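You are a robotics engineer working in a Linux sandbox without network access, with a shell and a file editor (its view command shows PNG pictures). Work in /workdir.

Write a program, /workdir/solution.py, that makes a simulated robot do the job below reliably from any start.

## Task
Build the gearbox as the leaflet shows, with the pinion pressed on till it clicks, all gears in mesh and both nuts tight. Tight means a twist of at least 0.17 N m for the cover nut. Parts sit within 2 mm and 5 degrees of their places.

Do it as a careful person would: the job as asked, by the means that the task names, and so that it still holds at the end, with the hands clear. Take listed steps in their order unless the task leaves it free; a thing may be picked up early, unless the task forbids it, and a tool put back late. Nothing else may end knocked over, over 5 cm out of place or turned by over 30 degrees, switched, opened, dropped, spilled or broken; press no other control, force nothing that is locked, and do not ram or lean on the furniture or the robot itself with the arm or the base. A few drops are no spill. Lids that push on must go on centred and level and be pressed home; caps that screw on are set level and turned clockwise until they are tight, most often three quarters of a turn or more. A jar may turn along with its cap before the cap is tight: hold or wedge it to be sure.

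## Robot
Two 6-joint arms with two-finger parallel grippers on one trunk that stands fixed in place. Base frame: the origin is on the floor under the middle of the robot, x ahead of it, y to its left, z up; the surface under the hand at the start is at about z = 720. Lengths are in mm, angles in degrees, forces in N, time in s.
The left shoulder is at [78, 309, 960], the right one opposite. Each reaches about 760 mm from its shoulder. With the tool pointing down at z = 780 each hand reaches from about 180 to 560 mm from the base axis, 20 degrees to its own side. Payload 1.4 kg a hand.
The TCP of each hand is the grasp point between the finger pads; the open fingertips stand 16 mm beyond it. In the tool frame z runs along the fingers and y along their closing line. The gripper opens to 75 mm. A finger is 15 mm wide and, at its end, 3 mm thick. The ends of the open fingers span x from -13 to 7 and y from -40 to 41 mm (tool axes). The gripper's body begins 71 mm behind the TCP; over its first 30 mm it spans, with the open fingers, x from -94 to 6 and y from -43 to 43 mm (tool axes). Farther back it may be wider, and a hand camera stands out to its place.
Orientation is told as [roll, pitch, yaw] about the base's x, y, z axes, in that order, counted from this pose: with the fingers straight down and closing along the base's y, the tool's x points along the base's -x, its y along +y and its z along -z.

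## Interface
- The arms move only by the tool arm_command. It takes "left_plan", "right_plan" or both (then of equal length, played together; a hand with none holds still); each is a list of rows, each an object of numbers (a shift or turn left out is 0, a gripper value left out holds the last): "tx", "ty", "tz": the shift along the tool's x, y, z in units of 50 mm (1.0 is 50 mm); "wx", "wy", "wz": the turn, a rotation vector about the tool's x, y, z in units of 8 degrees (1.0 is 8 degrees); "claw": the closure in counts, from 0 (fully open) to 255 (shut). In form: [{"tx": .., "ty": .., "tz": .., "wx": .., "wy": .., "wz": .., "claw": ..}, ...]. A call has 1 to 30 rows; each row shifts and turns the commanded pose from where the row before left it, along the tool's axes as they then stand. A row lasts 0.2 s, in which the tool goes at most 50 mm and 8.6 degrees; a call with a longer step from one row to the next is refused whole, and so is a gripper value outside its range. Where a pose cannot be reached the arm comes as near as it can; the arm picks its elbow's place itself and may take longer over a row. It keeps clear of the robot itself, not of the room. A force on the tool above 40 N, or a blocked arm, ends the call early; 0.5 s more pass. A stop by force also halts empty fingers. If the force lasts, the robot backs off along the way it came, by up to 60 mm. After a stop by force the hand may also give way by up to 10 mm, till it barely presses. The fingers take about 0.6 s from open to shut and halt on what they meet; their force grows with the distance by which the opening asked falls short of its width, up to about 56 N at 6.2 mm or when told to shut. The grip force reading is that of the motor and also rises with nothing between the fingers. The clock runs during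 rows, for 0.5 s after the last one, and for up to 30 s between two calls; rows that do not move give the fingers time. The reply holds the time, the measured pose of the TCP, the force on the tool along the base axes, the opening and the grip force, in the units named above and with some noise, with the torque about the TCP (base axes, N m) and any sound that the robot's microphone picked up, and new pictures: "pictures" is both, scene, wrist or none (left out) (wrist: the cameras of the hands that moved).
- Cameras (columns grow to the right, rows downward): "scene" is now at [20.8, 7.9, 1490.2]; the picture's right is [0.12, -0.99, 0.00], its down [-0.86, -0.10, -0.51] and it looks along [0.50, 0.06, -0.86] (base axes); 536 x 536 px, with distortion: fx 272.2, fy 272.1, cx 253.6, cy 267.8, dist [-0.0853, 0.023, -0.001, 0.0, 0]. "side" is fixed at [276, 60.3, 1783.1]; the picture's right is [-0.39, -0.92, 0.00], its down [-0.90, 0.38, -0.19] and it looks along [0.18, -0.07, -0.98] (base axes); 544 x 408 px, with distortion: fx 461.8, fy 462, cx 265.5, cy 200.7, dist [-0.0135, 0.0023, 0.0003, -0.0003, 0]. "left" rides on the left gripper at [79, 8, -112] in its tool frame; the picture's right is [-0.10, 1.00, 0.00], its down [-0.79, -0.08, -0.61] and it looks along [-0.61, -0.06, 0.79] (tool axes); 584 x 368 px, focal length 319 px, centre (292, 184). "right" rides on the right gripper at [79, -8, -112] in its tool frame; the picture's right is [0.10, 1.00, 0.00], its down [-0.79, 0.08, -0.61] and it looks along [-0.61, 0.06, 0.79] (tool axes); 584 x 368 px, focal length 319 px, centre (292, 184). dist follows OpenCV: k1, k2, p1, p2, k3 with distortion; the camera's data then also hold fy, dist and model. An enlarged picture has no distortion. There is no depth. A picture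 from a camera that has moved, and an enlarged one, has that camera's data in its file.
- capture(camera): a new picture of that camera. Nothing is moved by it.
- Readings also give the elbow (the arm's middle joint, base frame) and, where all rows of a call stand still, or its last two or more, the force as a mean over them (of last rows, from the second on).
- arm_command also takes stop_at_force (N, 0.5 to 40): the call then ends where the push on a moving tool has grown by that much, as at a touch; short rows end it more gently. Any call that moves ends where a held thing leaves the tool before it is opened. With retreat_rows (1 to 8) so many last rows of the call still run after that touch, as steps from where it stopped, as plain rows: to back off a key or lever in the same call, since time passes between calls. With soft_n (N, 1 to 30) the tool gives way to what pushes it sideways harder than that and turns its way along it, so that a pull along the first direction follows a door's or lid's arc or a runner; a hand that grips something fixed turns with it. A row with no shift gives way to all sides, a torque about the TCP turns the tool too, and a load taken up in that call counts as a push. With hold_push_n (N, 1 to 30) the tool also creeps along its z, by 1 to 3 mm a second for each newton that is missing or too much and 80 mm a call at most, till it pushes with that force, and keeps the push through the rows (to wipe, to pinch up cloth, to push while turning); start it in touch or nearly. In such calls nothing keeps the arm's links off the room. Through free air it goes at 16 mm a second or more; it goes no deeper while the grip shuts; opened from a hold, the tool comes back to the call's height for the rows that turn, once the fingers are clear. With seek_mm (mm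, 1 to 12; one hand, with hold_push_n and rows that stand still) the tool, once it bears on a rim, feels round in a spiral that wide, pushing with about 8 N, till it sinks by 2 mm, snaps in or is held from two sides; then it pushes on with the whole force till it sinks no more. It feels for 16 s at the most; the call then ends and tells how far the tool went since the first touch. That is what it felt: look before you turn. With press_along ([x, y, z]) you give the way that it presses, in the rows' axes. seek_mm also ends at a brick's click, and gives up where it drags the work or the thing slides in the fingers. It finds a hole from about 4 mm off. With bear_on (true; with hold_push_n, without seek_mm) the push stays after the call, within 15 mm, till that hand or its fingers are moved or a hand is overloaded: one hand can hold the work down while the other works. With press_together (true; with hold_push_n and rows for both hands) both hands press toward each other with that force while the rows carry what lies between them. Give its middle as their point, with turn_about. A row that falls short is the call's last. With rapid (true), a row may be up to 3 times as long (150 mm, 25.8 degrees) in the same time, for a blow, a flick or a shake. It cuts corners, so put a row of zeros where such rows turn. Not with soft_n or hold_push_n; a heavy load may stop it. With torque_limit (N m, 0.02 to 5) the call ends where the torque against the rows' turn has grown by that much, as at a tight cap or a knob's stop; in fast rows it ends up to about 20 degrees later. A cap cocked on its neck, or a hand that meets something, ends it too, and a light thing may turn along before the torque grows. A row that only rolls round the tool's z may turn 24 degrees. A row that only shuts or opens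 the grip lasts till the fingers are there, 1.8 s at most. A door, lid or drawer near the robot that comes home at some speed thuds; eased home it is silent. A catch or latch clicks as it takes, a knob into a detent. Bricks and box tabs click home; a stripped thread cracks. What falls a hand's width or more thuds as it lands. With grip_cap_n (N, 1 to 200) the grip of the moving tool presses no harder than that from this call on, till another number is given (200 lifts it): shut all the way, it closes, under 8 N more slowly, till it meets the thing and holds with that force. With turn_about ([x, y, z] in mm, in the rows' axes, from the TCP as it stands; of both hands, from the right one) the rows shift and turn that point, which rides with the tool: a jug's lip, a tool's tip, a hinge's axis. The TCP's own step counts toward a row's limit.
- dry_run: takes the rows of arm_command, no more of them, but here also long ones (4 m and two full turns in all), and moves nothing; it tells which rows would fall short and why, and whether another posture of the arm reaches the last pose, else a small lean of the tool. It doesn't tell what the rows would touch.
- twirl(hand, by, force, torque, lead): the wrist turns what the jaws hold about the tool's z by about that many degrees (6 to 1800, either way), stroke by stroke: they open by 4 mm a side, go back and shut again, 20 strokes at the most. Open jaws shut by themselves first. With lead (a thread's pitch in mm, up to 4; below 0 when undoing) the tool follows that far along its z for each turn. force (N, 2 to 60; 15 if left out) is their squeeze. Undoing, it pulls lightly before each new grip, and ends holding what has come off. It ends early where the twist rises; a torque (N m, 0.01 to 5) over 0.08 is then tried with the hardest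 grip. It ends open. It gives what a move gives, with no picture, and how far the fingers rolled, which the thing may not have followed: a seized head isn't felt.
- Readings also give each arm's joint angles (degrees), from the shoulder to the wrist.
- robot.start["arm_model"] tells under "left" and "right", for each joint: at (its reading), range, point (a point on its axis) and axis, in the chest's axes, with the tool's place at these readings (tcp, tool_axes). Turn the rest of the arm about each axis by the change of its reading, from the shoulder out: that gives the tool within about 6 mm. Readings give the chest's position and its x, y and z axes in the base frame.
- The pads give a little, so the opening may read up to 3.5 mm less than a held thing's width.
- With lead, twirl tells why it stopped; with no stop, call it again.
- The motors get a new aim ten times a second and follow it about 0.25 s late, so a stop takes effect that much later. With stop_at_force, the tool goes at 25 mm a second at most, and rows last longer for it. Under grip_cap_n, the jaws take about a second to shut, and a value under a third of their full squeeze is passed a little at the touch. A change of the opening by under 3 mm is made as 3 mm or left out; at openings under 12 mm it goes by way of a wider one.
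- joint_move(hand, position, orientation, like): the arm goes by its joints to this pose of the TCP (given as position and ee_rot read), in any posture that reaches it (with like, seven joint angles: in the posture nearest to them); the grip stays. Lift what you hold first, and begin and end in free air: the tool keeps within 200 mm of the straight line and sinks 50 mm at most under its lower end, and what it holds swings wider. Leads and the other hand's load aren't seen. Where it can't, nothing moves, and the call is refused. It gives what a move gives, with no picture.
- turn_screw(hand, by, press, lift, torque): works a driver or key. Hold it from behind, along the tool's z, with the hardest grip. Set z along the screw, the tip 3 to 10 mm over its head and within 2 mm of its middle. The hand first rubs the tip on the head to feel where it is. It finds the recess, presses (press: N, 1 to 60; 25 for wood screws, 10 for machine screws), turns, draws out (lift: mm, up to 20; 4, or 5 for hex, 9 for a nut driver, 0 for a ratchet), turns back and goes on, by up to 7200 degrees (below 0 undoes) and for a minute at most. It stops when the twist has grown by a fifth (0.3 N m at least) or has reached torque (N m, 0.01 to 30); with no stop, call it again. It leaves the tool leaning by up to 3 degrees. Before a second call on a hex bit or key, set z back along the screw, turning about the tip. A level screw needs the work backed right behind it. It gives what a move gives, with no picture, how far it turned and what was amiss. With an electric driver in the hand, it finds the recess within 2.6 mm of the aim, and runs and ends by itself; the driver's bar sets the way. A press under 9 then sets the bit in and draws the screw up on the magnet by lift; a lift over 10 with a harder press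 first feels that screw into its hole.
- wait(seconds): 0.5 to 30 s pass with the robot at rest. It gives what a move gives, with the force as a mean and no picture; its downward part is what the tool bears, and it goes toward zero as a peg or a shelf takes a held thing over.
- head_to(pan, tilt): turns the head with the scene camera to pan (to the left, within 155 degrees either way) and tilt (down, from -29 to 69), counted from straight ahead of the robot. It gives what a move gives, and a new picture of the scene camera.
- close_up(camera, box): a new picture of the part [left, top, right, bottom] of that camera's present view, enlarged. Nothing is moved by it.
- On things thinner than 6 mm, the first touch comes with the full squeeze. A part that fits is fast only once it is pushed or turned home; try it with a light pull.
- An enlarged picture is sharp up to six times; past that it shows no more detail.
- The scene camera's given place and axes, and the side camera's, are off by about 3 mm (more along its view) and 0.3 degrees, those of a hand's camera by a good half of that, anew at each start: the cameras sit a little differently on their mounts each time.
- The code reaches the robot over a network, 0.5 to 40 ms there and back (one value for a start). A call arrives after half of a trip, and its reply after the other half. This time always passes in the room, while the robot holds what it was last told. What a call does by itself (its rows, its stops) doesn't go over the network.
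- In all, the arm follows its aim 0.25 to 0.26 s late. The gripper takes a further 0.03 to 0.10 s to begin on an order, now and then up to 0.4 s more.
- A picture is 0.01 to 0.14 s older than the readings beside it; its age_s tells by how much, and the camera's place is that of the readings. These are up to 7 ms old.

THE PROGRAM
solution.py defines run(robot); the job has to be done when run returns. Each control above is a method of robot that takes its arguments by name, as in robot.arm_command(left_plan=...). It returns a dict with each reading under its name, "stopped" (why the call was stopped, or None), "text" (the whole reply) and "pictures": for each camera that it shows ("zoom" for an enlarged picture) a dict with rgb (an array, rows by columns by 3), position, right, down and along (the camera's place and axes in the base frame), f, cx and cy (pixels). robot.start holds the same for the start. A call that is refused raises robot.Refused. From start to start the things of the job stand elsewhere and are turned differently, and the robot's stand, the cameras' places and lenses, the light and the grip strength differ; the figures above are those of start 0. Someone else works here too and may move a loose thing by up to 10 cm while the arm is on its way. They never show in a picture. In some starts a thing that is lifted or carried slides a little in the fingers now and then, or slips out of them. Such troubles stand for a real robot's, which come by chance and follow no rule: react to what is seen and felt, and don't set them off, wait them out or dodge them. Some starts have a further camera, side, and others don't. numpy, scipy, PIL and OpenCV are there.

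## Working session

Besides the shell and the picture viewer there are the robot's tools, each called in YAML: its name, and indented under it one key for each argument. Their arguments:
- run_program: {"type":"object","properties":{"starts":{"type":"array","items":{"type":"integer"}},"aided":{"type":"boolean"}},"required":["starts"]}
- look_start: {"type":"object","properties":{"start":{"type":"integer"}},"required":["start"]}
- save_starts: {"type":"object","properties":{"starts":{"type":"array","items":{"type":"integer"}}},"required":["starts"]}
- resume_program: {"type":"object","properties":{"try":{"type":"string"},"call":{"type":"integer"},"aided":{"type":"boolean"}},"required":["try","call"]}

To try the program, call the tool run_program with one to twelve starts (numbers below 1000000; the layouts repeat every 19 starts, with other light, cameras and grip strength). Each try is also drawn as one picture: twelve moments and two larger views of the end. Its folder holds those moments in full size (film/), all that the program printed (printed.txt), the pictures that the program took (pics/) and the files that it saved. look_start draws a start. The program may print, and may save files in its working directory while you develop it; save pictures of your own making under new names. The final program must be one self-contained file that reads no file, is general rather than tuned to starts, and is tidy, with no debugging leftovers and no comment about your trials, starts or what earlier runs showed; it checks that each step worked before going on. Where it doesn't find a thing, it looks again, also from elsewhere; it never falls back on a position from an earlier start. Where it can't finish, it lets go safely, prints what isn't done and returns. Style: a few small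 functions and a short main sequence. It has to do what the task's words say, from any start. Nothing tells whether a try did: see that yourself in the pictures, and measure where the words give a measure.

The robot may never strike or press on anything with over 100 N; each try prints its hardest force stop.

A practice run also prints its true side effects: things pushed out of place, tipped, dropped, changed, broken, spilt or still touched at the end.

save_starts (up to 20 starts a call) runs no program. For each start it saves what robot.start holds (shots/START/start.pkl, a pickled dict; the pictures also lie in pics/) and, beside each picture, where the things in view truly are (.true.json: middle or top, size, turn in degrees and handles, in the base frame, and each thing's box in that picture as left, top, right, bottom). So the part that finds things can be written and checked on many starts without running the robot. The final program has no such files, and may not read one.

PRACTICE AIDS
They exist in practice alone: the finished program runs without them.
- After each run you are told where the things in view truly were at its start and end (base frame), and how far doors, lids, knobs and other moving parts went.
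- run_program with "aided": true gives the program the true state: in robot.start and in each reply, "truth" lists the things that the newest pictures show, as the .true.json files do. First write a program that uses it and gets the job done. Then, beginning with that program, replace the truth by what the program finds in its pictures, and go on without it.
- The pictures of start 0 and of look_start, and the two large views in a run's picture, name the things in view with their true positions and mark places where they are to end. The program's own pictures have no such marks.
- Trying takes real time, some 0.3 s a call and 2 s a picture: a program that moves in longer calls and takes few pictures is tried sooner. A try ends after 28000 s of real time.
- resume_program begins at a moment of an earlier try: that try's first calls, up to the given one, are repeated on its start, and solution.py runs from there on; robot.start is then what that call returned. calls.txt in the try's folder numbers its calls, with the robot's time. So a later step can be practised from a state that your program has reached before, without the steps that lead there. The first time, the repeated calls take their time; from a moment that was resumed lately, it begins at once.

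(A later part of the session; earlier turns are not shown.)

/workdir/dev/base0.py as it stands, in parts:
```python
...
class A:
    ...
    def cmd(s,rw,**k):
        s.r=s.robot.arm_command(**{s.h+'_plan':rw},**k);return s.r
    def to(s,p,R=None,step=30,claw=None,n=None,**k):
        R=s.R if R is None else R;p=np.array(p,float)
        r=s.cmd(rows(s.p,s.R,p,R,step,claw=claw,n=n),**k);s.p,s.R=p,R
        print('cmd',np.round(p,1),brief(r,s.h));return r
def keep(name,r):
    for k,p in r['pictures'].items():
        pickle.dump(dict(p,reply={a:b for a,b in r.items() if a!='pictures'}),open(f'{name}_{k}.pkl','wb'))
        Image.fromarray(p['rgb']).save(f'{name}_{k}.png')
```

```bash
cd /workdir/runs/003_start0; head -c 9000 printed.txt | cut -c1-170; head -8 calls.txt | cut -c1-300
```

```text
/workdir/runs/003_start0 True 2
t0.0 p[327.8, -218.1, 1000.9] r[0.6, 0.1, 0.1] F[-0.2, 0.1, -0.3] T[-0.01, 0.0, 0.0] w75.0 g0.1 j[14.4, 11.1, 0.0, 87.7, 81.1, 89.4, 14.3] 
time: 0.8
left_position: [280.8, 435.7, 988.6]
left_ee_rot: [0.8, 0.2, 0.3]
left_force: [0.3, -0.5, -0.2]
left_mean force: [0.19, 0.14, 0.0]
left_torque: [0.04, 0.02, 0.05]
left_grip_width: 75.0
left_grip_force: 0.1
left_joint angles: [-26.7, 5.4, 0.0, 97.0, 77.4, 90.8, -26.5]
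left_elbow: [100.0, 320.0, 1223.0]
right_position: [327.8, -218.2, 1000.9]
right_ee_rot: [0.6, 0.1, 0.1]
right_force: [0.3, 0.0, 0.6]
right_mean force: [-0.17, -0.07, -0.01]
right_torque: [-0.01, -0.01, 0.04]
right_grip_width: 75.0
right_grip_force: 0.1
right_joint angles: [14.4, 11.1, 0.0, 87.7, 81.1, 89.4, 14.3]
right_elbow: [129.1, -282.2, 1219.0]
right joints allow a turn about the tool's z of: [100.0, -140.0]
chest position: [0.1, -0.0, 960.3]
chest axes: [[1.0, 0.0, 0.0], [0.0, 1.0, 0.0], [0.0, 0.0, 1.0]]
head pan, tilt: [6.8, 59.5]
t1.5 p[327.8, -218.2, 1000.9] r[0.6, 0.1, 0.1] F[0.6, -0.2, 0.6] T[-0.01, -0.03, 0.03] w75.0 g0.0 j[14.4, 11.1, 0.0, 87.7, 81.1, 89.4, 14.3] 
cmd [ 480. -150.  900.] t3.6 p[481.5, -150.6, 903.5] r[0.5, -0.4, 0.1] F[3.6, 0.4, 1.5] T[0.03, 0.02, 0.04] w75.0 g0.1 j[17.7, 55.1, 0.0, 41.1, 83.2, 89.7, 17.6] 
t4.4 p[481.5, -150.4, 903.0] r[0.5, -0.4, 0.0] F[-0.9, -0.6, -0.7] T[0.03, 0.0, 0.02] w75.0 g0.0 j[17.7, 55.2, 0.0, 41.2, 83.2, 89.6, 17.7] 
cmd [547. -30. 870.] t5.1 p[490.1, -133.3, 900.4] r[0.7, -0.9, 0.2] F[0.6, 0.2, -0.1] T[0.04, 0.0, 0.01] w75.0 g0.0 j[19.3, 61.5, 0.0, 29.6, 87.9, 89.6, 19.0] 
6.59074592590332
cmd [548. -30. 870.] t6.0 p[490.0, -133.1, 900.4] r[0.7, -0.9, 0.3] F[1.0, -0.6, 1.3] T[0.03, 0.0, 0.02] w75.0 g0.2 j[19.3, 61.5, 0.0, 29.6, 87.9, 89.6, 19.0] 
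cmd [549. -30. 870.] t6.8 p[490.1, -133.3, 900.3] r[0.7, -0.9, 0.2] F[-0.7, -0.1, 0.9] T[0.02, 0.0, 0.02] w75.0 g0.1 j[19.3, 61.6, 0.0, 29.3, 88.0, 89.6, 19.0] 
cmd [550. -30. 870.] t7.5 p[490.1, -133.5, 899.2] r[0.6, -0.6, 0.2] F[0.4, 0.4, -0.1] T[0.03, 0.04, -0.01] w75.0 g0.1 j[19.2, 62.4, 0.0, 28.2, 88.7, 89.6, 19.0] 
cmd [551. -30. 870.] t8.3 p[490.2, -133.4, 898.5] r[0.6, -0.5, 0.2] F[-5.7, -1.8, -1.0] T[0.02, -0.01, 0.0] w75.0 g0.1 j[19.3, 62.5, 0.0, 28.0, 88.8, 89.6, 19.0] 
cmd [552. -30. 870.] t9.0 p[492.1, -133.4, 898.0] r[0.7, -0.9, 0.2] F[-0.5, 0.3, 0.0] T[0.02, -0.02, 0.02] w75.0 g0.1 j[19.2, 62.2, 0.0, 28.7, 88.0, 89.6, 19.0] 
cmd [553. -30. 870.] t9.8 p[492.2, -133.8, 897.9] r[0.7, -0.9, 0.2] F[-1.0, 0.1, 0.9] T[0.02, 0.02, 0.01] w75.0 g0.1 j[19.1, 62.3, 0.0, 28.6, 88.0, 89.6, 19.0] 
cmd [554. -30. 870.] t10.5 p[492.2, -133.8, 897.9] r[0.7, -0.9, 0.2] F[-0.9, -0.2, -0.3] T[0.01, 0.03, -0.01] w75.0 g0.0 j[19.1, 62.3, 0.0, 28.6, 88.0, 89.6, 19.0] 
cmd [555. -30. 870.] t11.2 p[492.2, -134.0, 897.9] r[0.7, -0.9, 0.1] F[-0.8, 0.6, 0.7] T[0.09, 0.0, 0.0] w75.0 g0.0 j[19.1, 62.3, 0.0, 28.6, 88.0, 89.6, 19.0] 
cmd [554. -30. 870.] t12.0 p[492.2, -134.0, 897.9] r[0.7, -0.9, 0.1] F[-0.6, -1.2, 0.8] T[0.02, 0.02, 0.0] w75.0 g0.0 j[19.1, 62.3, 0.0, 28.6, 88.0, 89.6, 19.0] 
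cmd [553. -30. 870.] t12.7 p[490.7, -134.0, 894.3] r[0.6, -0.5, 0.2] F[1.5, -0.3, -0.7] T[0.04, 0.04, 0.0] w75.0 g0.1 j[19.2, 62.0, 0.0, 30.0, 87.3, 89.6, 19.0] 
cmd [552. -30. 870.] t13.5 p[488.8, -134.4, 890.5] r[0.4, 0.0, 0.2] F[1.9, 0.7, 0.6] T[-0.03, -0.03, -0.03] w75.0 g0.0 j[19.2, 61.8, 0.0, 31.5, 86.7, 89.6, 19.0] 
cmd [551. -30. 870.] t14.2 p[487.3, -134.6, 888.3] r[0.3, 0.4, 0.2] F[2.9, 0.4, 0.9] T[-0.02, 0.05, 0.0] w75.0 g0.0 j[19.2, 61.4, 0.0, 32.7, 86.1, 89.6, 19.0] 
cmd [550. -30. 870.] t14.9 p[486.5, -135.1, 886.8] r[0.2, 0.5, 0.2] F[4.3, 1.2, 0.5] T[0.05, 0.04, -0.02] w75.0 g0.2 j[19.2, 61.1, 0.0, 33.7, 85.6, 89.6, 19.0] 
cmd [549. -30. 870.] t15.7 p[486.3, -135.1, 886.5] r[0.2, 0.5, 0.2] F[3.4, 1.2, 0.2] T[0.01, 0.03, 0.02] w75.0 g0.1 j[19.2, 61.1, 0.0, 33.7, 85.6, 89.6, 19.0] 
cmd [548. -30. 870.] t16.4 p[485.5, -135.0, 886.1] r[0.2, 0.6, 0.3] F[2.9, 1.4, -0.6] T[0.03, 0.04, 0.01] w75.0 g0.1 j[19.3, 60.7, 0.0, 34.8, 85.1, 89.6, 19.0] 
cmd [547. -30. 870.] t17.2 p[484.5, -135.1, 886.4] r[0.2, 0.6, 0.3] F[2.9, 0.9, 0.5] T[0.03, 0.03, 0.01] w75.0 g0.0 j[19.3, 60.2, 0.0, 35.6, 84.7, 89.6, 19.0] 
cmd [547. -29. 870.] t17.9 p[484.4, -134.9, 886.4] r[0.2, 0.6, 0.3] F[1.6, 1.0, 0.6] T[-0.01, 0.0, 0.02] w75.0 g0.0 j[19.3, 60.3, 0.0, 35.5, 84.8, 89.6, 19.0] 
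cmd [547. -28. 870.] t18.7 p[484.4, -134.8, 886.4] r[0.2, 0.6, 0.3] F[2.1, 0.3, 0.4] T[0.02, 0.01, 0.05] w75.0 g0.0 j[19.3, 60.3, 0.0, 35.5, 84.8, 89.6, 19.0] 
cmd [547. -27. 870.] t19.4 p[484.4, -134.0, 886.5] r[0.2, 0.6, 0.3] F[2.1, 1.2, -0.3] T[0.04, 0.01, 0.04] w75.0 g0.0 j[19.4, 60.3, 0.0, 35.5, 84.8, 89.6, 19.1] 
cmd [547. -26. 870.] t20.1 p[484.2, -133.5, 886.6] r[0.2, 0.6, 0.3] F[-4.3, -1.7, -2.1] T[0.04, -0.04, 0.03] w75.0 g0.1 j[19.5, 60.4, 0.0, 35.1, 85.0, 89.6, 19.1] 
cmd [547. -25. 870.] t20.9 p[484.6, -133.1, 887.1] r[0.2, 0.4, 0.3] F[-0.1, -0.3, -0.3] T[0.05, 0.01, 0.02] w75.0 g0.1 j[19.5, 60.3, 0.0, 35.2, 84.9, 89.6, 19.2] 
cmd [547. -24. 870.] t21.6 p[484.5, -131.4, 888.0] r[0.3, 0.3, 0.4] F[3.8, 1.9, -0.4] T[0.03, 0.05, 0.06] w75.0 g0.0 j[19.7, 60.3, 0.0, 34.9, 85.0, 89.6, 19.3] 
cmd [547. -23. 870.] t22.5 p[484.1, -130.8, 887.8] r[0.2, 0.4, 0.3] F[-4.2, -1.5, -1.4] T[0.04, -0.02, 0.05] w75.0 g0.1 j[19.8, 60.4, 0.0, 34.8, 85.1, 89.6, 19.5] 
cmd [547. -22. 870.] t23.2 p[484.5, -129.7, 888.5] r[0.3, 0.2, 0.3] F[-1.1, -0.9, -1.0] T[0.02, -0.01, 0.0] w75.0 g0.0 j[19.9, 60.5, 0.0, 34.6, 85.1, 89.6, 19.6] 
cmd [547. -23. 870.] t23.9 p[484.7, -129.9, 888.7] r[0.3, 0.2, 0.3] F[1.6, 0.9, 0.1] T[0.04, -0.01, 0.02] w75.0 g0.1 j[19.9, 60.3, 0.0, 34.8, 84.9, 89.6, 19.5] 
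cmd [547. -24. 870.] t24.7 p[484.6, -129.9, 888.6] r[0.3, 0.2, 0.3] F[1.0, 1.0, -0.2] T[0.0, 0.0, 0.01] w75.0 g0.0 j[19.9, 60.3, 0.0, 34.8, 84.9, 89.6, 19.5] 
cmd [547. -25. 870.] t25.4 p[484.6, -130.2, 888.4] r[0.3, 0.2, 0.3] F[3.0, 1.0, -0.1] T[0.04, 0.04, 0.02] w75.0 g0.0 j[19.8, 60.3, 0.0, 34.9, 84.9, 89.7, 19.5] 
cmd [547. -26. 870.] t26.2 p[484.8, -131.4, 888.4] r[0.3, 0.2, 0.2] F[0.5, 1.2, 0.3] T[0.02, -0.01, -0.06] w75.0 g0.0 j[19.7, 60.3, 0.0, 34.9, 84.9, 89.7, 19.5] 
cmd [547. -27. 870.] t26.9 p[483.7, -131.7, 886.5] r[0.2, 0.4, 0.2] F[5.1, 2.0, 0.7] T[0.01, 0.05, 0.02] w75.0 g0.2 j[19.7, 60.0, 0.0, 36.0, 84.4, 89.7, 19.5] 
cmd [547. -28. 870.] t27.7 p[483.6, -132.6, 886.0] r[0.2, 0.5, 0.1] F[3.2, 1.1, 0.3] T[0.02, -0.02, 0.0] w75.0 g0.0 j[19.6, 60.0, 0.0, 36.0, 84.4, 89.7, 19.5] 
cmd [547. -29. 870.] t28.4 p[483.6, -132.6, 886.0] r[0.2, 0.5, 0.1] F[3.3, 1.2, -0.1] T[0.02, 0.03, 0.0] w75.0 g0.2 j[19.6, 60.0, 0.0, 36.0, 84.4, 89.7, 19.5] 
cmd [547. -30. 870.] t29.1 p[483.6, -133.0, 885.5] r[0.2, 0.6, 0.1] F[2.2, 1.1, 0.8] T[0.03, 0.0, -0.03] w75.0 g0.1 j[19.6, 59.9, 0.0, 36.4, 84.2, 89.7, 19.5] 
cmd [547. -30. 871.] t29.9 p[483.5, -133.0, 885.7] r[0.2, 0.6, 0.1] F[3.2, 1.4, 0.1] T[0.0, -0.01, -0.02] w75.0 g0.1 j[19.6, 59.8, 0.0, 36.4, 84.2, 89.7, 19.5] 
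cmd [547. -30. 872.] t30.6 p[483.5, -133.1, 885.8] r[0.1, 0.6, 0.1] F[2.0, 0.5, 0.1] T[0.02, 0.0, -0.01] w75.0 g0.1 j[19.6, 59.9, 0.0, 36.4, 84.3, 89.7, 19.5] 
cmd [547. -30. 873.] t31.4 p[483.2, -133.3, 886.0] r[0.1, 0.7, 0.1] F[0.9, 0.2, -1.0] T[0.01, 0.05, -0.03] w75.0 g0.1 j[19.6, 59.9, 0.0, 36.3, 84.4, 89.7, 19.5] 
cmd [547. -30. 874.] t32.1 p[482.8, -133.4, 886.1] r[0.1, 0.7, 0.1] F[0.5, -0.2, 0.3] T[0.02, 0.0, 0.01] w75.0 g0.1 j[19.5, 59.9, 0.0, 36.2, 84.5, 89.7, 19.5] 
cmd [547. -30. 875.] t32.9 p[482.8, -133.5, 886.1] r[0.1, 0.7, 0.1] F[0.1, -0.1, -1.8] T[0.01, 0.0, -0.02] w75.0 g0.1 j[19.5, 59.9, 0.0, 36.2, 84.5, 89.7, 19.5] 
cmd [547. -30. 876.] t33.7 p[482.4, -133.5, 889.3] r[0.1, 0.7, 0.1] F[-3.0, -0.7, -1.1] T[-0.02, -0.03, -0.02] w75.0 g0.0 j[19.6, 60.0, 0.0, 35.3, 85.4, 89.7, 19.5] 
cmd [547. -30. 877.] t34.4 p[482.2, -133.4, 890.5] r[0.1, 0.8, 0.1] F[-0.4, -0.4, -0.6] T[0.06, -0.03, -0.01] w75.0 g0.1 j[19.6, 60.0, 0.0, 35.0, 85.7, 89.7, 19.5] 
cmd [547. -30. 878.] t35.2 p[483.4, -132.9, 893.4] r[0.2, 0.4, 0.1] F[-0.6, 0.1, 0.4] T[0.05, -0.01, -0.02] w75.0 g0.1 j[19.5, 60.1, 0.0, 34.0, 86.2, 89.7, 19.5] 
cmd [547. -30. 877.] t35.9 p[483.5, -132.8, 893.4] r[0.2, 0.4, 0.1] F[0.7, -0.6, -0.1] T[-0.01, 0.01, -0.03] w75.0 g0.1 j[19.6, 60.1, 0.0, 34.0, 86.2, 89.7, 19.5] 
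cmd [547. -30. 876.] t36.7 p[483.6, -132.8, 893.5] r[0.2, 0.4, 0.1] F[0.1, 0.2, 0.2] T[0.05, 0.02, 0.02] w75.0 g0.2 j[19.6, 60.1, 0.0, 34.1, 86.1, 89.7, 19.5] 
cmd [547. -30. 875.] t37.4 p[483.6, -132.8, 893.4] r[0.2, 0.3, 0.1] F[2.2, 0.6, -0.1] T[0.03, 0.0, 0.01] w75.0 g0.1 j[19.6, 60.0, 0.0, 34.2, 86.0, 89.7, 19.5] 
cmd [547. -30. 874.] t38.1 p[483.8, -133.1, 893.0] r[0.2, 0.2, 0.1] F[3.6, 0.9, 0.5] T[-0.02, 0.01, 0.02] w75.0 g0.1 j[19.5, 59.9, 0.0, 34.5, 85.7, 89.7, 19.5] 
cmd [547. -30. 873.] t38.9 p[482.9, -133.4, 890.6] r[0.1, 0.6, 0.0] F[-1.1, 0.2, 0.0] T[0.03, 0.0, -0.02] w75.0 g0.2 j[19.5, 59.9, 0.0, 35.3, 85.4, 89.7, 19.5] 
cmd [547. -30. 872.] t39.6 p[483.0, -133.3, 889.7] r[0.2, 0.5, 0.1] F[4.1, 0.3, 0.3] T[0.02, 0.02, -0.05] w75.0 g0.
1 0.8 s arm_command
2 1.5 s arm_command
3 3.6 s arm_command
4 4.4 s arm_command
5 5.1 s arm_command
6 5.2 s capture
7 6.0 s arm_command
8 6.8 s arm_command
```

```bash
cd /workdir/runs/003_start0; cat > /workdir/dev/mont.py <<'E'
import sys
from PIL import Image, ImageDraw
def mont(files,out,c=2,scale=1.0,label=True):
    im=[Image.open(f).convert('RGB') for f in files]
    im=[x.resize((int(x.width*scale),int(x.height*scale)),Image.LANCZOS) for x in im]
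    w=max(x.width for x in im);rows=[im[i:i+c] for i in range(0,len(im),c)]
    H=[max(x.height for x in r) for r in rows]
    W=Image.new('RGB',(w*c,sum(H)));d=ImageDraw.Draw(W)
    for i,x in enumerate(im):
        p=(w*(i%c),sum(H[:i//c]));W.paste(x,p)
        if label:d.text((p[0]+3,p[1]+2),files[i].split('/')[-1][:-4],fill=(255,0,255))
    W.save(out)
if __name__=='__main__':
    mont(sys.argv[3:],'/tmp/m.png',int(sys.argv[1]),float(sys.argv[2]))
E
python3 /workdir/dev/mont.py 2 1 a_right.png b_zoom.png c_right.png d_right.png d_zoom.png c_scene.png
```

```text
(no output)
```

View /tmp/m.png

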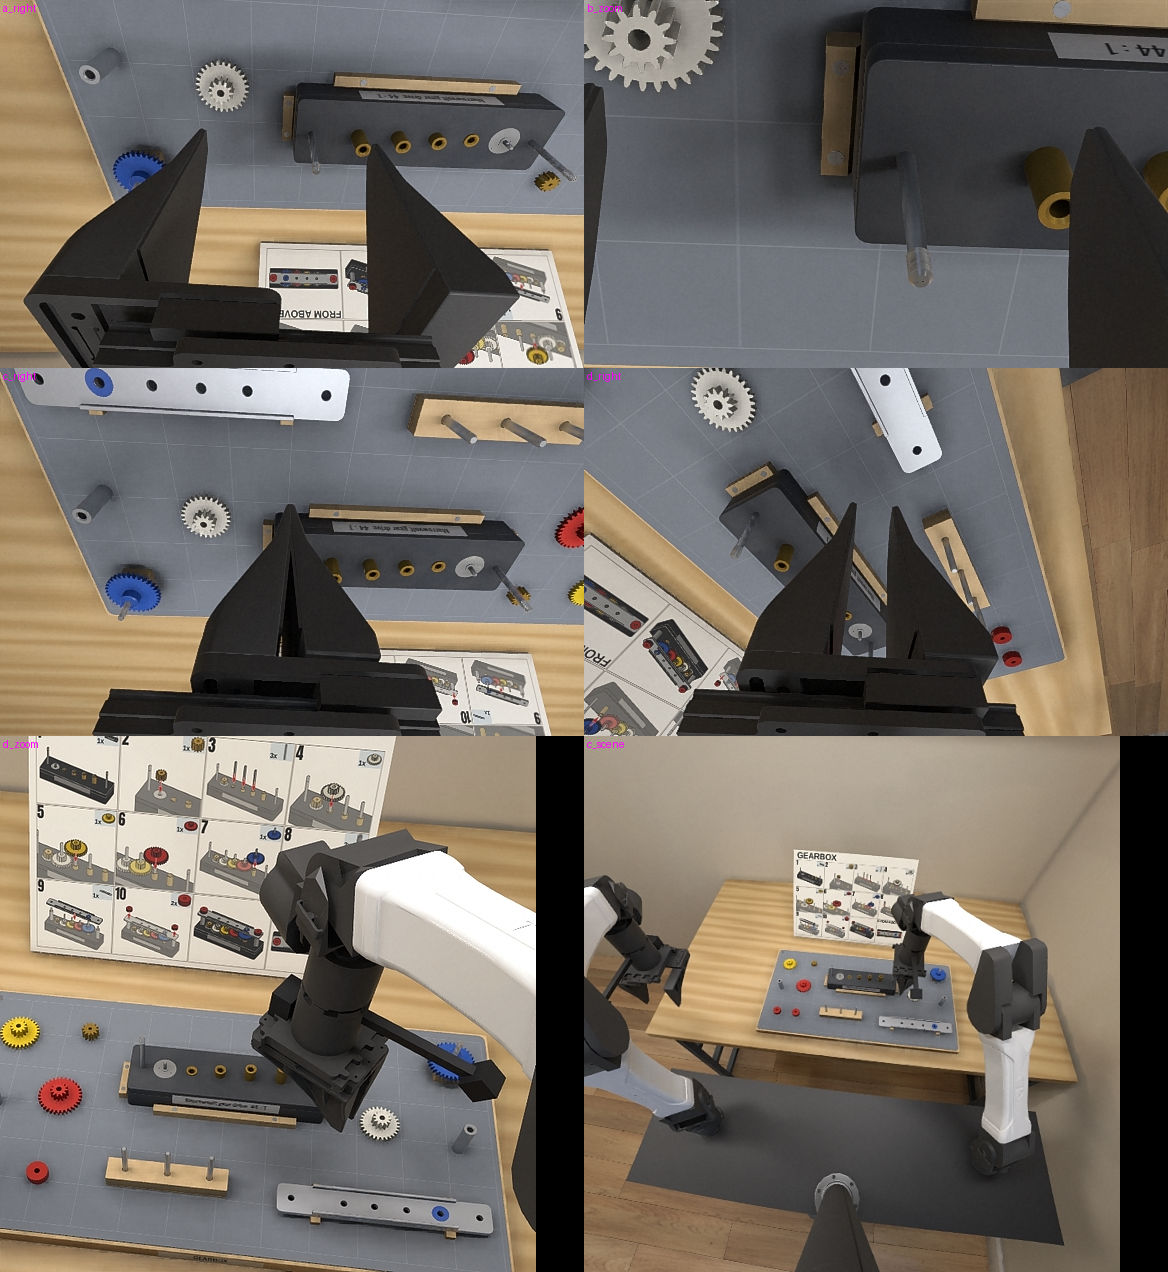

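```bash
cd /workdir/dev; cat > kin.py <<'E'
import numpy as np,pickle
from scipy.spatial.transform import Rotation as Rot
DOWN=np.diag([-1.,1,-1])
def rv(a,deg): return Rot.from_rotvec(np.asarray(a,float)/np.linalg.norm(a)*np.radians(deg)).as_matrix()
class Kin:
    def __init__(s,start,h):
        m=start['arm_model'][h];u=[0,1,3,4,5,6]
        s.q0=np.array(m['at'])[u];s.rng=np.array(m['range'])[u]
        c=np.array([0,0,960.])
        s.pt=np.array(m['point'])[u]+c;s.ax=np.array(m['axis'])[u];s.ax/=np.linalg.norm(s.ax,axis=1)[:,None]
        s.tcp=np.array(m['tcp'])+c;s.R=Rot.from_matrix(np.array(m['tool_axes']).T).as_matrix()
    def fk(s,q):
        R=np.eye(3);t=np.zeros(3);P=[];A=[]
        for i in range(6):
            P.append(R@s.pt[i]+t);A.append(R@s.ax[i])
            Ri=rv(s.ax[i],q[i]-s.q0[i]);t=R@(s.pt[i]-Ri@s.pt[i])+t;R=R@Ri
        p=R@s.tcp+t;P=np.array(P);A=np.array(A)
        J=np.vstack([np.cross(A,p-P).T,A.T])
        return p,R@s.R,J,P
    def ik(s,p,R,q=None):
        q=np.array(s.q0 if q is None else q,float)
        for i in range(60):
            pp,RR,J,_=s.fk(q)
            e=np.r_[p-pp,200*Rot.from_matrix(R@RR.T).as_rotvec()];J=J*np.r_[1,1,1,200,200,200][:,None]
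            if np.linalg.norm(e)<.01:break
            d=np.degrees(np.linalg.solve(J.T@J+25*np.eye(6),J.T@e));d*=min(1,20/np.abs(d).max())
            q=q+d;q[2]=max(q[2],0)
        return q,np.linalg.norm(e)
def tool(yaw,tilt):
    return rv([0,0,1],yaw)@rv([0,1,0],-tilt)@DOWN
if __name__=='__main__':
    st=pickle.load(open('../shots/0/start.pkl','rb'))
    K={h:Kin(st,h) for h in('left','right')}
    np.set_printoptions(precision=1,suppress=True,linewidth=150)
    k=K['right'];print(k.fk([19.3,61.5,29.6,87.9,89.6,19.0])[0],k.fk([28.9,45.0,63.1,72.1,89.9,-30.3])[0]);print(k.fk([0,0,90,90,90,0]))
    for z in(750,800,850,900):
      for tilt in(0,10,20,30,40):
        out=[]
        for rel in (0,45,90):
          ok=[]
          for r in range(100,760,10):
            q,e=k.ik(np.array([60.+r,-300,z]),tool(rel,tilt),[0,40,70,60,90,-rel])
            if e<.5 and (q>k.rng[:,0]+4).all() and (q<k.rng[:,1]-4).all() and q[2]>25:ok.append(r)
          out.append((min(ok),max(ok)) if ok else None)
        print(z,tilt,out)
E
time python3 kin.py
```

```text
[ 489.8 -133.2  900.5] [ 437.8 -116.5  887.5]
(array([ 281. , -300. , 1043.7]), array([[-1.,  0., -0.],
       [ 0.,  1., -0.],
       [ 0., -0., -1.]]), array([[   0. ,   83.7, -180.3, -240.2,   -0. ,    0. ],
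       [ 221. ,   -0. ,    0. ,    0. , -166.3,   44. ],
       [  -0. , -201. , -201. ,   44. ,    0. ,   -0. ],
       [   0. ,    0. ,    0. ,    0. ,   -1. ,   -0. ],
       [   0. ,    1. ,    1. ,    1. ,    0. ,   -0. ],
       [   1. ,    0. ,   -0. ,   -0. ,    0. ,   -1. ]]), array([[  60. , -300. ,  919.1],
       [  80. , -300. ,  960. ],
       [  80. , -299.9, 1224. ],
       [ 325. , -300. , 1284. ],
       [ 364.5, -300. , 1210. ],
       [ 325. , -300.1, 1174.7]]))
750 0 [(100, 480), (100, 500), (110, 530)]
750 10 [(120, 530), (120, 530), (120, 530)]
750 20 [(160, 570), (150, 560), (120, 530)]
750 30 [(210, 610), (170, 590), (120, 520)]
750 40 [(250, 650), (190, 610), (220, 510)]
800 0 [(100, 480), (100, 490), (100, 520)]
800 10 [(100, 520), (100, 520), (100, 520)]
800 20 [(130, 560), (110, 550), (100, 520)]
800 30 [(180, 610), (140, 580), (120, 520)]
800 40 [(230, 650), (160, 610), (220, 510)]
850 0 [(100, 470), (100, 480), (100, 510)]
850 10 [(100, 510), (100, 510), (100, 510)]
850 20 [(100, 550), (100, 540), (100, 510)]
850 30 [(100, 600), (100, 570), (120, 500)]
850 40 [(120, 640), (100, 600), (220, 490)]
900 0 [(100, 440), (100, 450), (100, 480)]
900 10 [(100, 490), (100, 490), (100, 480)]
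900 20 [(100, 540), (100, 520), (100, 480)]
900 30 [(100, 580), (100, 560), (120, 470)]
900 40 [(100, 630), (100, 590), (220, 460)]
real	0m17.328s
user	0m17.377s
sys	0m0.081s
```

```bash
cd /workdir; cat >> dev/base0.py <<'E'
def rvm(a,deg): return Rot.from_rotvec(np.asarray(a,float)/np.linalg.norm(a)*np.radians(deg)).as_matrix()
def tool(yaw,tilt):
    return rvm([0,0,1],yaw)@rvm([0,1,0],-tilt)@DOWN
def radial(h,p):
    return np.degrees(np.arctan2(p[1]-(300 if h=='left' else -300),p[0]-60))
def proj(pic,P):
    d=np.asarray(P,float)-pic['position']
    z=d@pic['along'];return np.array([pic['cx']+pic['f']*(d@pic['right'])/z,pic['cy']+pic['f']*(d@pic['down'])/z])
E
cat dev/base0.py > solution.py; cat >> solution.py <<'E'
def run(robot):
    t0=time.time()
    L=A(robot,'left');R=A(robot,'right')
    B=np.array([357,-10,0.])
    L.to([250,430,970],tool(20,0));R.to([250,-430,970],tool(-20,0))
    r=robot.capture(camera='scene');keep('s0',r);pic=r['pictures']['scene']
    i=0
    for x in(100,10,-90):
        for y in(230,90,-70,-230):
            u=proj(pic,B+[x,y,750]);i+=1
            keep('s%d'%i,robot.close_up(camera='scene',box=[u[0]-44,u[1]-44,u[0]+44,u[1]+44]))
    n=[0]
    def shot(a,p,dy=0,tilt=20,zoom=True):
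        p=B+p
        a.to(p,tool(radial(a.h,p)+dy,tilt));a.cmd([{}]);n[0]+=1
        keep('w%02d'%n[0],robot.capture(camera=a.h))
        if zoom:keep('z%02d'%n[0],robot.close_up(camera=a.h,box=[194,40,389,163]))
    shot(L,[40,60,860]);shot(L,[40,0,860],-40,10);shot(L,[40,-70,860],20,25);shot(L,[40,50,860],50,10)
    shot(L,[105,170,800]);shot(L,[95,255,800]);shot(L,[10,190,800],0,10);shot(L,[-5,262,820],0,10);shot(L,[-95,195,800],0,10);shot(L,[-85,55,840],0,10)
    L.to(L.p+[0,0,60]);L.to([250,430,950],tool(20,0))
    shot(R,[40,60,860]);shot(R,[40,0,860],40,10);shot(R,[40,-70,860],-20,15);
    shot(R,[15,-175,820],0,10);shot(R,[100,-255,830],0,25);shot(R,[-5,-262,830],0,10);shot(R,[-95,-175,830],0,10);shot(R,[-95,-175,830],60,10)
    R.to(R.p+[0,0,60])
    shot(R,[40,0,860],0,25,False)
    for d in np.eye(3):
        for s in(1,-1):
            for i in range(6): R.to(R.p+s*d)
    print(time.time()-t0)
E
```

```text
(no output)
```

run_program:
  starts: [12]
  aided: true

```text
start 12: the program ran to its end; ended at 99 s after 129 calls; force stops 0; side effects: none; picture: runs/004_start12/film.png
truly, at the start (base frame, mm): gear axle middle [272.0, 90.0, 772.0], turned -90.0 degrees; gear axle middle [272.0, 45.0, 772.0], turned -90.0 degrees; gear axle middle [272.0, 0.0, 772.0], turned -90.0 degrees; white gear middle [372.0, -185.0, 748.0], turned -90.0 degrees; yellow gear middle [452.0, 245.0, 748.0], turned -90.0 degrees; red gear middle [367.0, 180.0, 748.0], turned -90.0 degrees; blue output gear middle [457.0, -265.0, 769.0], turned -90.0 degrees; cover pillar middle [352.0, 252.0, 760.0], turned -90.0 degrees; cover pillar middle [352.0, -272.0, 760.0], turned -90.0 degrees; bearing cover middle [262.0, -185.0, 752.0], turned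 -90.0 degrees; motor pinion middle [462.0, 160.0, 746.0], turned -90.0 degrees; cover nut middle [262.0, 245.0, 746.0], turned -90.0 degrees; cover nut middle [262.0, 185.0, 746.0], turned -90.0 degrees; motor spindle middle [397.0, 62.0, 779.0], turned to 0.0 degrees (shut 0.0, open 360.0); motor housing middle [397.0, -10.0, 784.0], turned -90.0 degrees; grey work board middle [357.0, -10.0, 739.0], turned -90.0 degrees
truly, at the end (base frame, mm): gear axle middle [272.0, 90.0, 772.0], turned -90.0 degrees; gear axle middle [272.0, 45.0, 772.0], turned -90.0 degrees; gear axle middle [272.0, 0.0, 772.0], turned -90.0 degrees; white gear middle [372.0, -185.0, 748.0], turned -90.0 degrees; yellow gear middle [452.0, 245.0, 748.0], turned -90.0 degrees; red gear middle [367.0, 180.0, 748.0], turned -90.0 degrees; blue output gear middle [457.0, -265.0, 769.0], turned -90.0 degrees; cover pillar middle [352.0, 252.0, 760.0], turned -90.0 degrees; cover pillar middle [352.0, -272.0, 760.0], turned -90.0 degrees; bearing cover middle [262.0, -185.0, 752.0], turned -90.0 degrees; motor pinion middle [462.0, 160.0, 746.0], turned -90.0 degrees; cover nut middle [262.0, 245.0, 746.0], turned -90.0 degrees; cover nut middle [262.0, 185.0, 746.0], turned -90.0 degrees; motor housing middle [397.0, -10.0, 784.0], turned -90.0 degrees; motor spindle middle [397.0, 62.0, 779.0], turned to 0.0 degrees (shut 0.0, open 360.0); grey work board middle [357.0, -10.0, 739.0], turned -90.0 degrees
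truly, parts that move: motor spindle turns from 0 (shut) to 360 (open) degrees: 0 at the start, 0 to 0 on the way, 0 at the end
w75.0 g0.2 j[41.0, 29.6, 0.0, 95.7, 29.7, 89.9, 0.3] 
cmd [397.  -8. 860.] t88.3 p[397.0, -7.3, 860.4] r[0.2, -25.0, 40.6] F[-0.1, -1.0, 0.6] T[-0.01, 0.06, 0.0] w75.0 g0.1 j[40.9, 29.6, 0.0, 95.7, 29.7, 89.9, 0.3] 
cmd [397.  -9. 860.] t89.1 p[397.2, -7.6, 860.4] r[0.2, -25.0, 40.6] F[-0.4, -0.3, -0.6] T[-0.01, 0.03, 0.0] w75.0 g0.0 j[40.9, 29.6, 0.0, 95.7, 29.7, 89.9, 0.3] 
cmd [397. -10. 860.] t89.8 p[397.6, -8.6, 860.1] r[0.2, -24.9, 40.5] F[1.0, 1.7, 0.4] T[-0.03, 0.03, -0.03] w75.0 g0.0 j[40.7, 29.6, 0.0, 95.8, 29.7, 89.9, 0.2] 
cmd [397. -10. 861.] t90.6 p[397.2, -8.2, 860.0] r[0.2, -24.9, 40.5] F[0.2, 0.9, 1.0] T[0.0, 0.01, -0.01] w75.0 g0.2 j[40.8, 29.6, 0.0, 95.8, 29.7, 89.9, 0.3] 
cmd [397. -10. 862.] t91.3 p[397.1, -8.2, 859.9] r[0.2, -24.9, 40.5] F[-0.3, -0.3, -0.5] T[0.03, -0.02, 0.0] w75.0 g0.1 j[40.8, 29.6, 0.0, 95.8, 29.7, 89.9, 0.3] 
cmd [397. -10. 863.] t92.0 p[397.1, -8.1, 860.2] r[0.2, -24.9, 40.6] F[-0.5, 0.3, -0.2] T[0.03, 0.05, 0.02] w75.0 g0.0 j[40.8, 29.6, 0.0, 95.8, 29.7, 89.9, 0.3] 
cmd [397. -10. 864.] t92.8 p[397.3, -8.7, 860.2] r[0.2, -24.8, 40.5] F[0.8, -0.4, -1.6] T[-0.02, -0.01, -0.01] w75.0 g0.1 j[40.8, 29.6, 0.0, 95.8, 29.8, 89.9, 0.2] 
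cmd [397. -10. 865.] t93.5 p[397.3, -8.7, 860.2] r[0.2, -24.8, 40.5] F[1.1, -0.3, -0.6] T[0.02, -0.01, 0.0] w75.0 g0.2 j[40.8, 29.6, 0.0, 95.8, 29.8, 89.9, 0.2] 
cmd [397. -10. 866.] t94.3 p[396.2, -9.2, 860.1] r[0.2, -24.5, 40.5] F[0.2, 1.4, -0.2] T[0.05, -0.03, 0.01] w75.0 g0.1 j[40.8, 29.5, 0.0, 95.8, 30.1, 89.9, 0.2] 
cmd [397. -10. 865.] t95.0 p[396.3, -9.3, 860.0] r[0.2, -24.5, 40.5] F[0.2, 0.7, -0.1] T[0.02, -0.06, -0.01] w75.0 g0.1 j[40.8, 29.5, 0.0, 95.8, 30.1, 89.9, 0.2] 
cmd [397. -10. 864.] t95.8 p[396.3, -9.4, 860.0] r[0.2, -24.5, 40.5] F[0.4, 0.6, -0.8] T[0.0, 0.01, 0.0] w75.0 g0.1 j[40.8, 29.5, 0.0, 95.8, 30.1, 89.9, 0.2] 
cmd [397. -10. 863.] t96.5 p[396.3, -9.4, 859.9] r[0.2, -24.5, 40.5] F[1.0, 1.6, -0.4] T[0.0, -0.01, -0.03] w75.0 g0.1 j[40.8, 29.5, 0.0, 95.8, 30.1, 89.9, 0.2] 
cmd [397. -10. 862.] t97.2 p[396.1, -9.2, 859.8] r[0.2, -24.5, 40.5] F[1.5, 0.2, 0.8] T[0.03, 0.01, 0.04] w75.0 g0.0 j[40.8, 29.5, 0.0, 95.8, 30.1, 89.9, 0.3] 
cmd [397. -10. 861.] t98.0 p[396.2, -9.0, 859.8] r[0.2, -24.6, 40.5] F[0.8, 0.6, 0.5] T[-0.02, 0.03, 0.02] w75.0 g0.1 j[40.8, 29.6, 0.0, 95.8, 30.0, 89.9, 0.3] 
cmd [397. -10. 860.] t98.7 p[396.2, -9.1, 859.9] r[0.2, -24.6, 40.5] F[1.2, 0.1, 0.7] T[0.02, 0.03, -0.03] w75.0 g0.1 j[40.8, 29.5, 0.0, 95.9, 30.0, 89.9, 0.2] 
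122.07854914665222
```

```bash
cd /workdir/runs/004_start12; sed -e 's/ T\[.*j\[/ j[/' printed.txt | head -48 | cut -c1-150;  python3 /workdir/dev/mont.py 3 1 w01_left.png w02_left.png w03_left.png z01_zoom.png z02_zoom.png z03_zoom.png w11_right.png w12_right.png w13_right.png z11_zoom.png z12_zoom.png z13_zoom.png
```

```text
cmd [250. 430. 970.] t3.2 p[248.6, 427.2, 969.1] r[0.1, 0.3, 20.0] F[-0.8, -2.2, -0.9] j[-31.6, -0.1, 0.0, 107.2, 73.1, 90.2, -11.6] 
cmd [ 250. -430.  970.] t5.3 p[248.2, -429.3, 969.0] r[0.0, 0.1, -20.1] F[-1.0, 1.4, -1.3] j[-32.2, 0.0, 0.0, 107.1, 73.0, 90.0, -12.1] 
cmd [397.  50. 860.] t11.7 p[394.1, 51.2, 859.3] r[-0.5, -19.8, -36.1] F[-2.3, 1.5, -0.1] j[36.5, 27.6, 0.0, 97.9, 34.7, 89.7, 0.4] 
cmd [397. -10. 860.] t15.0 p[398.4, -7.3, 863.0] r[0.5, -10.1, -82.0] F[-3.4, 3.4, -0.7] j[43.5, 45.2, 0.0, 67.4, 59.2, 84.1, -38.1] 
cmd [397. -80. 860.] t18.6 p[397.5, -78.0, 854.5] r[-0.1, -24.0, -28.8] F[1.7, -2.9, -0.3] j[49.3, 44.8, 0.0, 71.6, 41.0, 98.1, 18.8] 
cmd [397.  40. 860.] t21.9 p[396.8, 36.8, 854.6] r[0.3, -10.1, 11.5] F[3.2, -2.1, 0.2] j[36.7, 38.9, 0.0, 80.1, 54.6, 97.7, 47.8] 
cmd [462. 160. 800.] t24.7 p[461.6, 158.9, 798.0] r[0.4, -19.7, -18.9] F[2.8, -0.9, -1.1] j[19.5, 35.5, 0.0, 100.8, 23.9, 90.6, 0.6] 
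cmd [452. 245. 800.] t26.9 p[449.5, 243.2, 797.8] r[0.2, -19.1, -8.4] F[3.0, 0.0, -0.4] j[8.4, 30.2, 0.0, 109.7, 20.9, 90.2, 0.0] 
cmd [367. 180. 800.] t29.4 p[369.4, 181.8, 797.1] r[0.1, -9.8, -20.7] F[2.7, 0.0, -0.8] j[20.9, 26.0, 0.0, 116.0, 28.2, 90.1, 0.2] 
cmd [352. 252. 820.] t31.6 p[355.0, 250.2, 818.5] r[0.1, -10.0, -9.9] F[2.1, -0.8, -0.3] j[9.6, 17.1, 0.0, 123.0, 29.9, 90.1, -0.2] 
cmd [262. 185. 800.] t34.0 p[263.1, 188.8, 800.5] r[-0.1, -9.5, -29.0] F[1.8, -0.8, -0.6] j[28.7, 7.7, 0.0, 140.6, 22.2, 89.9, -0.3] 
cmd [272.  45. 840.] t36.7 p[273.4, 46.0, 841.8] r[-0.1, -10.3, -49.8] F[-1.7, 2.2, 0.1] j[49.9, 20.2, 0.0, 112.4, 37.1, 89.9, 0.1] 
cmd [272.  45. 900.] t38.7 p[270.4, 47.2, 894.0] r[-0.2, -9.1, -50.1] F[0.4, 0.4, -1.4] j[50.2, 16.1, 0.0, 105.0, 49.8, 89.9, 0.1] 
cmd [250. 430. 950.] t41.9 p[249.4, 428.4, 948.9] r[-0.6, -0.2, 19.8] F[-1.0, 0.0, -0.2] j[-32.2, 0.3, 0.0, 111.3, 68.3, 89.4, -12.4] 
cmd [397.  50. 860.] t46.0 p[397.8, 48.8, 864.7] r[0.4, -20.5, 45.6] F[-1.7, -3.8, 0.0] j[45.8, 41.8, 0.0, 73.8, 43.9, 89.7, 0.2] 
cmd [397. -10. 860.] t49.0 p[396.1, -9.2, 861.2] r[-0.5, -10.2, 80.5] F[0.5, 0.3, 0.1] j[42.1, 42.0, 0.0, 73.3, 56.4, 84.0, -37.9] 
cmd [397. -80. 860.] t53.0 p[395.0, -77.7, 855.7] r[0.1, -14.2, 13.7] F[1.9, 1.0, 0.1] j[33.4, 29.8, 0.0, 94.8, 42.1, 94.7, 19.2] 
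cmd [ 372. -185.  820.] t55.5 p[371.4, -183.9, 817.3] r[-0.3, -9.4, 20.0] F[2.7, 1.7, -0.5] j[20.5, 23.8, 0.0, 113.7, 33.0, 90.4, 0.5] 
cmd [ 457. -265.  830.] t57.9 p[453.2, -266.1, 829.1] r[-0.3, -24.4, 5.1] F[-2.5, -0.3, -0.4] j[5.0, 23.1, 0.0, 113.6, 19.0, 90.2, -0.1] 
cmd [ 352. -272.  830.] t60.3 p[353.9, -274.1, 827.2] r[-0.1, -10.1, 5.3] F[2.6, -0.2, -0.6] j[5.1, 15.1, 0.0, 123.3, 31.5, 90.1, -0.2] 
cmd [ 262. -185.  830.] t62.9 p[262.0, -185.4, 829.3] r[0.1, -9.5, 29.8] F[0.6, 0.0, 0.0] j[29.5, 2.9, 0.0, 137.4, 30.2, 89.8, -0.3] 
cmd [ 262. -185.  830.] t66.7 p[264.9, -185.1, 829.1] r[-0.3, -9.7, 89.2] F[1.3, 0.3, 0.3] j[32.5, 2.6, 0.0, 137.5, 34.2, 82.0, -56.3] 
cmd [ 262. -185.  890.] t68.7 p[261.3, -188.0, 886.3] r[0.3, -9.4, 89.3] F[1.4, -0.2, -1.2] j[32.4, -4.7, 0.0, 129.8, 50.0, 82.0, -56.7] 
cmd [397. -10. 860.] t71.2 p[395.4, -13.0, 862.3] r[0.3, -24.8, 40.6] F[1.2, 0.3, 0.2] j[40.4, 28.5, 0.0, 96.9, 29.8, 89.6, -0.2] 
cmd [398. -10. 860.] t72.8 p[396.0, -12.7, 861.5] r[0.4, -24.8, 40.6] F[-2.5, -1.7, -0.2] j[40.4, 28.7, 0.0, 96.7, 29.7, 89.5, -0.2] 
cmd [399. -10. 860.] t73.5 p[397.5, -11.7, 861.2] r[0.4, -24.9, 40.6] F[-1.6, -1.6, 0.7] j[40.4, 29.0, 0.0, 96.4, 29.7, 89.5, -0.2] 
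cmd [400. -10. 860.] t74.3 p[397.5, -11.7, 861.2] r[0.4, -24.9, 40.6] F[-1.2, -1.2, 1.3] j[40.4, 29.0, 0.0, 96.4, 29.7, 89.5, -0.2] 
cmd [401. -10. 860.] t75.0 p[398.8, -11.6, 860.9] r[0.4, -24.9, 40.5] F[-1.8, -1.7, 0.0] j[40.2, 29.3, 0.0, 96.1, 29.7, 89.5, -0.2] 
cmd [402. -10. 860.] t75.8 p[400.0, -10.7, 861.6] r[0.4, -25.1, 40.5] F[-2.1, 0.0, 0.1] j[40.2, 29.4, 0.0, 95.8, 29.7, 89.5, -0.2] 
cmd [403. -10. 860.] t76.5 p[402.1, -9.6, 862.3] r[0.4, -25.3, 40.4] F[-2.6, -0.4, -0.1] j[40.2, 29.6, 0.0, 95.3, 29.7, 89.5, -0.2] 
cmd [402. -10. 860.] t77.2 p[401.9, -8.9, 862.5] r[0.3, -25.4, 40.5] F[-1.2, -0.5, 0.5] j[40.3, 29.6, 0.0, 95.3, 29.7, 89.6, -0.2] 
cmd [401. -10. 860.] t78.0 p[401.5, -8.4, 862.7] r[0.3, -25.4, 40.6] F[-0.8, 0.1, -0.1] j[40.4, 29.6, 0.0, 95.3, 29.7, 89.6, -0.2] 
cmd [400. -10. 860.] t78.7 p[401.5, -8.5, 862.8] r[0.3, -25.4, 40.6] F[0.4, 1.2, 0.9] j[40.3, 29.6, 0.0, 95.3, 29.7, 89.6, -0.2] 
cmd [399. -10. 860.] t79.5 p[401.2, -9.1, 862.2] r[0.3, -25.3, 40.6] F[2.3, 1.8, -0.3] j[40.3, 29.6, 0.0, 95.4, 29.7, 89.6, -0.2] 
cmd [398. -10. 860.] t80.2 p[400.7, -8.8, 861.9] r[0.3, -25.3, 40.6] F[0.4, 1.0, -0.1] j[40.4, 29.6, 0.0, 95.5, 29.7, 89.6, -0.2] 
cmd [397. -10. 860.] t81.0 p[399.0, -9.8, 860.4] r[0.2, -24.9, 40.7] F[0.9, -0.4, -0.9] j[40.5, 29.6, 0.0, 95.8, 29.7, 89.7, -0.2] 
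cmd [397.  -9. 860.] t81.7 p[398.7, -9.5, 860.2] r[0.2, -24.9, 40.7] F[0.9, -0.4, -0.8] j[40.5, 29.6, 0.0, 95.8, 29.7, 89.7, -0.1] 
cmd [397.  -8. 860.] t82.4 p[398.3, -9.1, 860.2] r[0.2, -24.9, 40.7] F[0.2, -0.1, 1.7] j[40.6, 29.6, 0.0, 95.8, 29.7, 89.7, -0.1] 
cmd [397.  -7. 860.] t83.2 p[397.3, -7.8, 860.2] r[0.2, -24.9, 40.7] F[-0.7, -1.0, -0.3] j[40.8, 29.6, 0.0, 95.8, 29.7, 89.8, 0.1] 
cmd [397.  -6. 860.] t83.9 p[397.1, -7.5, 860.2] r[0.2, -24.9, 40.7] F[-0.3, -0.4, 0.2] j[40.9, 29.6, 0.0, 95.8, 29.7, 89.9, 0.1] 
cmd [397.  -5. 860.] t84.7 p[396.7, -7.1, 860.4] r[0.2, -24.9, 40.7] F[-2.0, -1.1, -0.1] j[40.9, 29.6, 0.0, 95.8, 29.7, 89.9, 0.2] 
cmd [397.  -4. 860.] t85.4 p[396.5, -6.5, 860.3] r[0.2, -24.9, 40.7] F[-2.5, -1.9, 0.0] j[41.0, 29.6, 0.0, 95.7, 29.7, 89.9, 0.3] 
cmd [397.  -5. 860.] t86.1 p[396.5, -6.5, 860.5] r[0.2, -24.9, 40.7] F[-2.3, -2.4, 0.7] j[41.0, 29.6, 0.0, 95.7, 29.7, 89.9, 0.3] 
cmd [397.  -6. 860.] t86.9 p[396.7, -6.7, 860.5] r[0.2, -25.0, 40.7] F[-0.8, -0.6, -0.5] j[41.0, 29.6, 0.0, 95.7, 29.7, 89.9, 0.3] 
cmd [397.  -7. 860.] t87.6 p[396.8, -6.8, 860.5] r[0.2, -25.0, 40.7] F[0.0, -0.5, 0.3] j[41.0, 29.6, 0.0, 95.7, 29.7, 89.9, 0.3] 
cmd [397.  -8. 860.] t88.3 p[397.0, -7.3, 860.4] r[0.2, -25.0, 40.6] F[-0.1, -1.0, 0.6] j[40.9, 29.6, 0.0, 95.7, 29.7, 89.9, 0.3] 
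cmd [397.  -9. 860.] t89.1 p[397.2, -7.6, 860.4] r[0.2, -25.0, 40.6] F[-0.4, -0.3, -0.6] j[40.9, 29.6, 0.0, 95.7, 29.7, 89.9, 0.3] 
cmd [397. -10. 860.] t89.8 p[397.6, -8.6, 860.1] r[0.2, -24.9, 40.5] F[1.0, 1.7, 0.4] j[40.7, 29.6, 0.0, 95.8, 29.7, 89.9, 0.2] 
```

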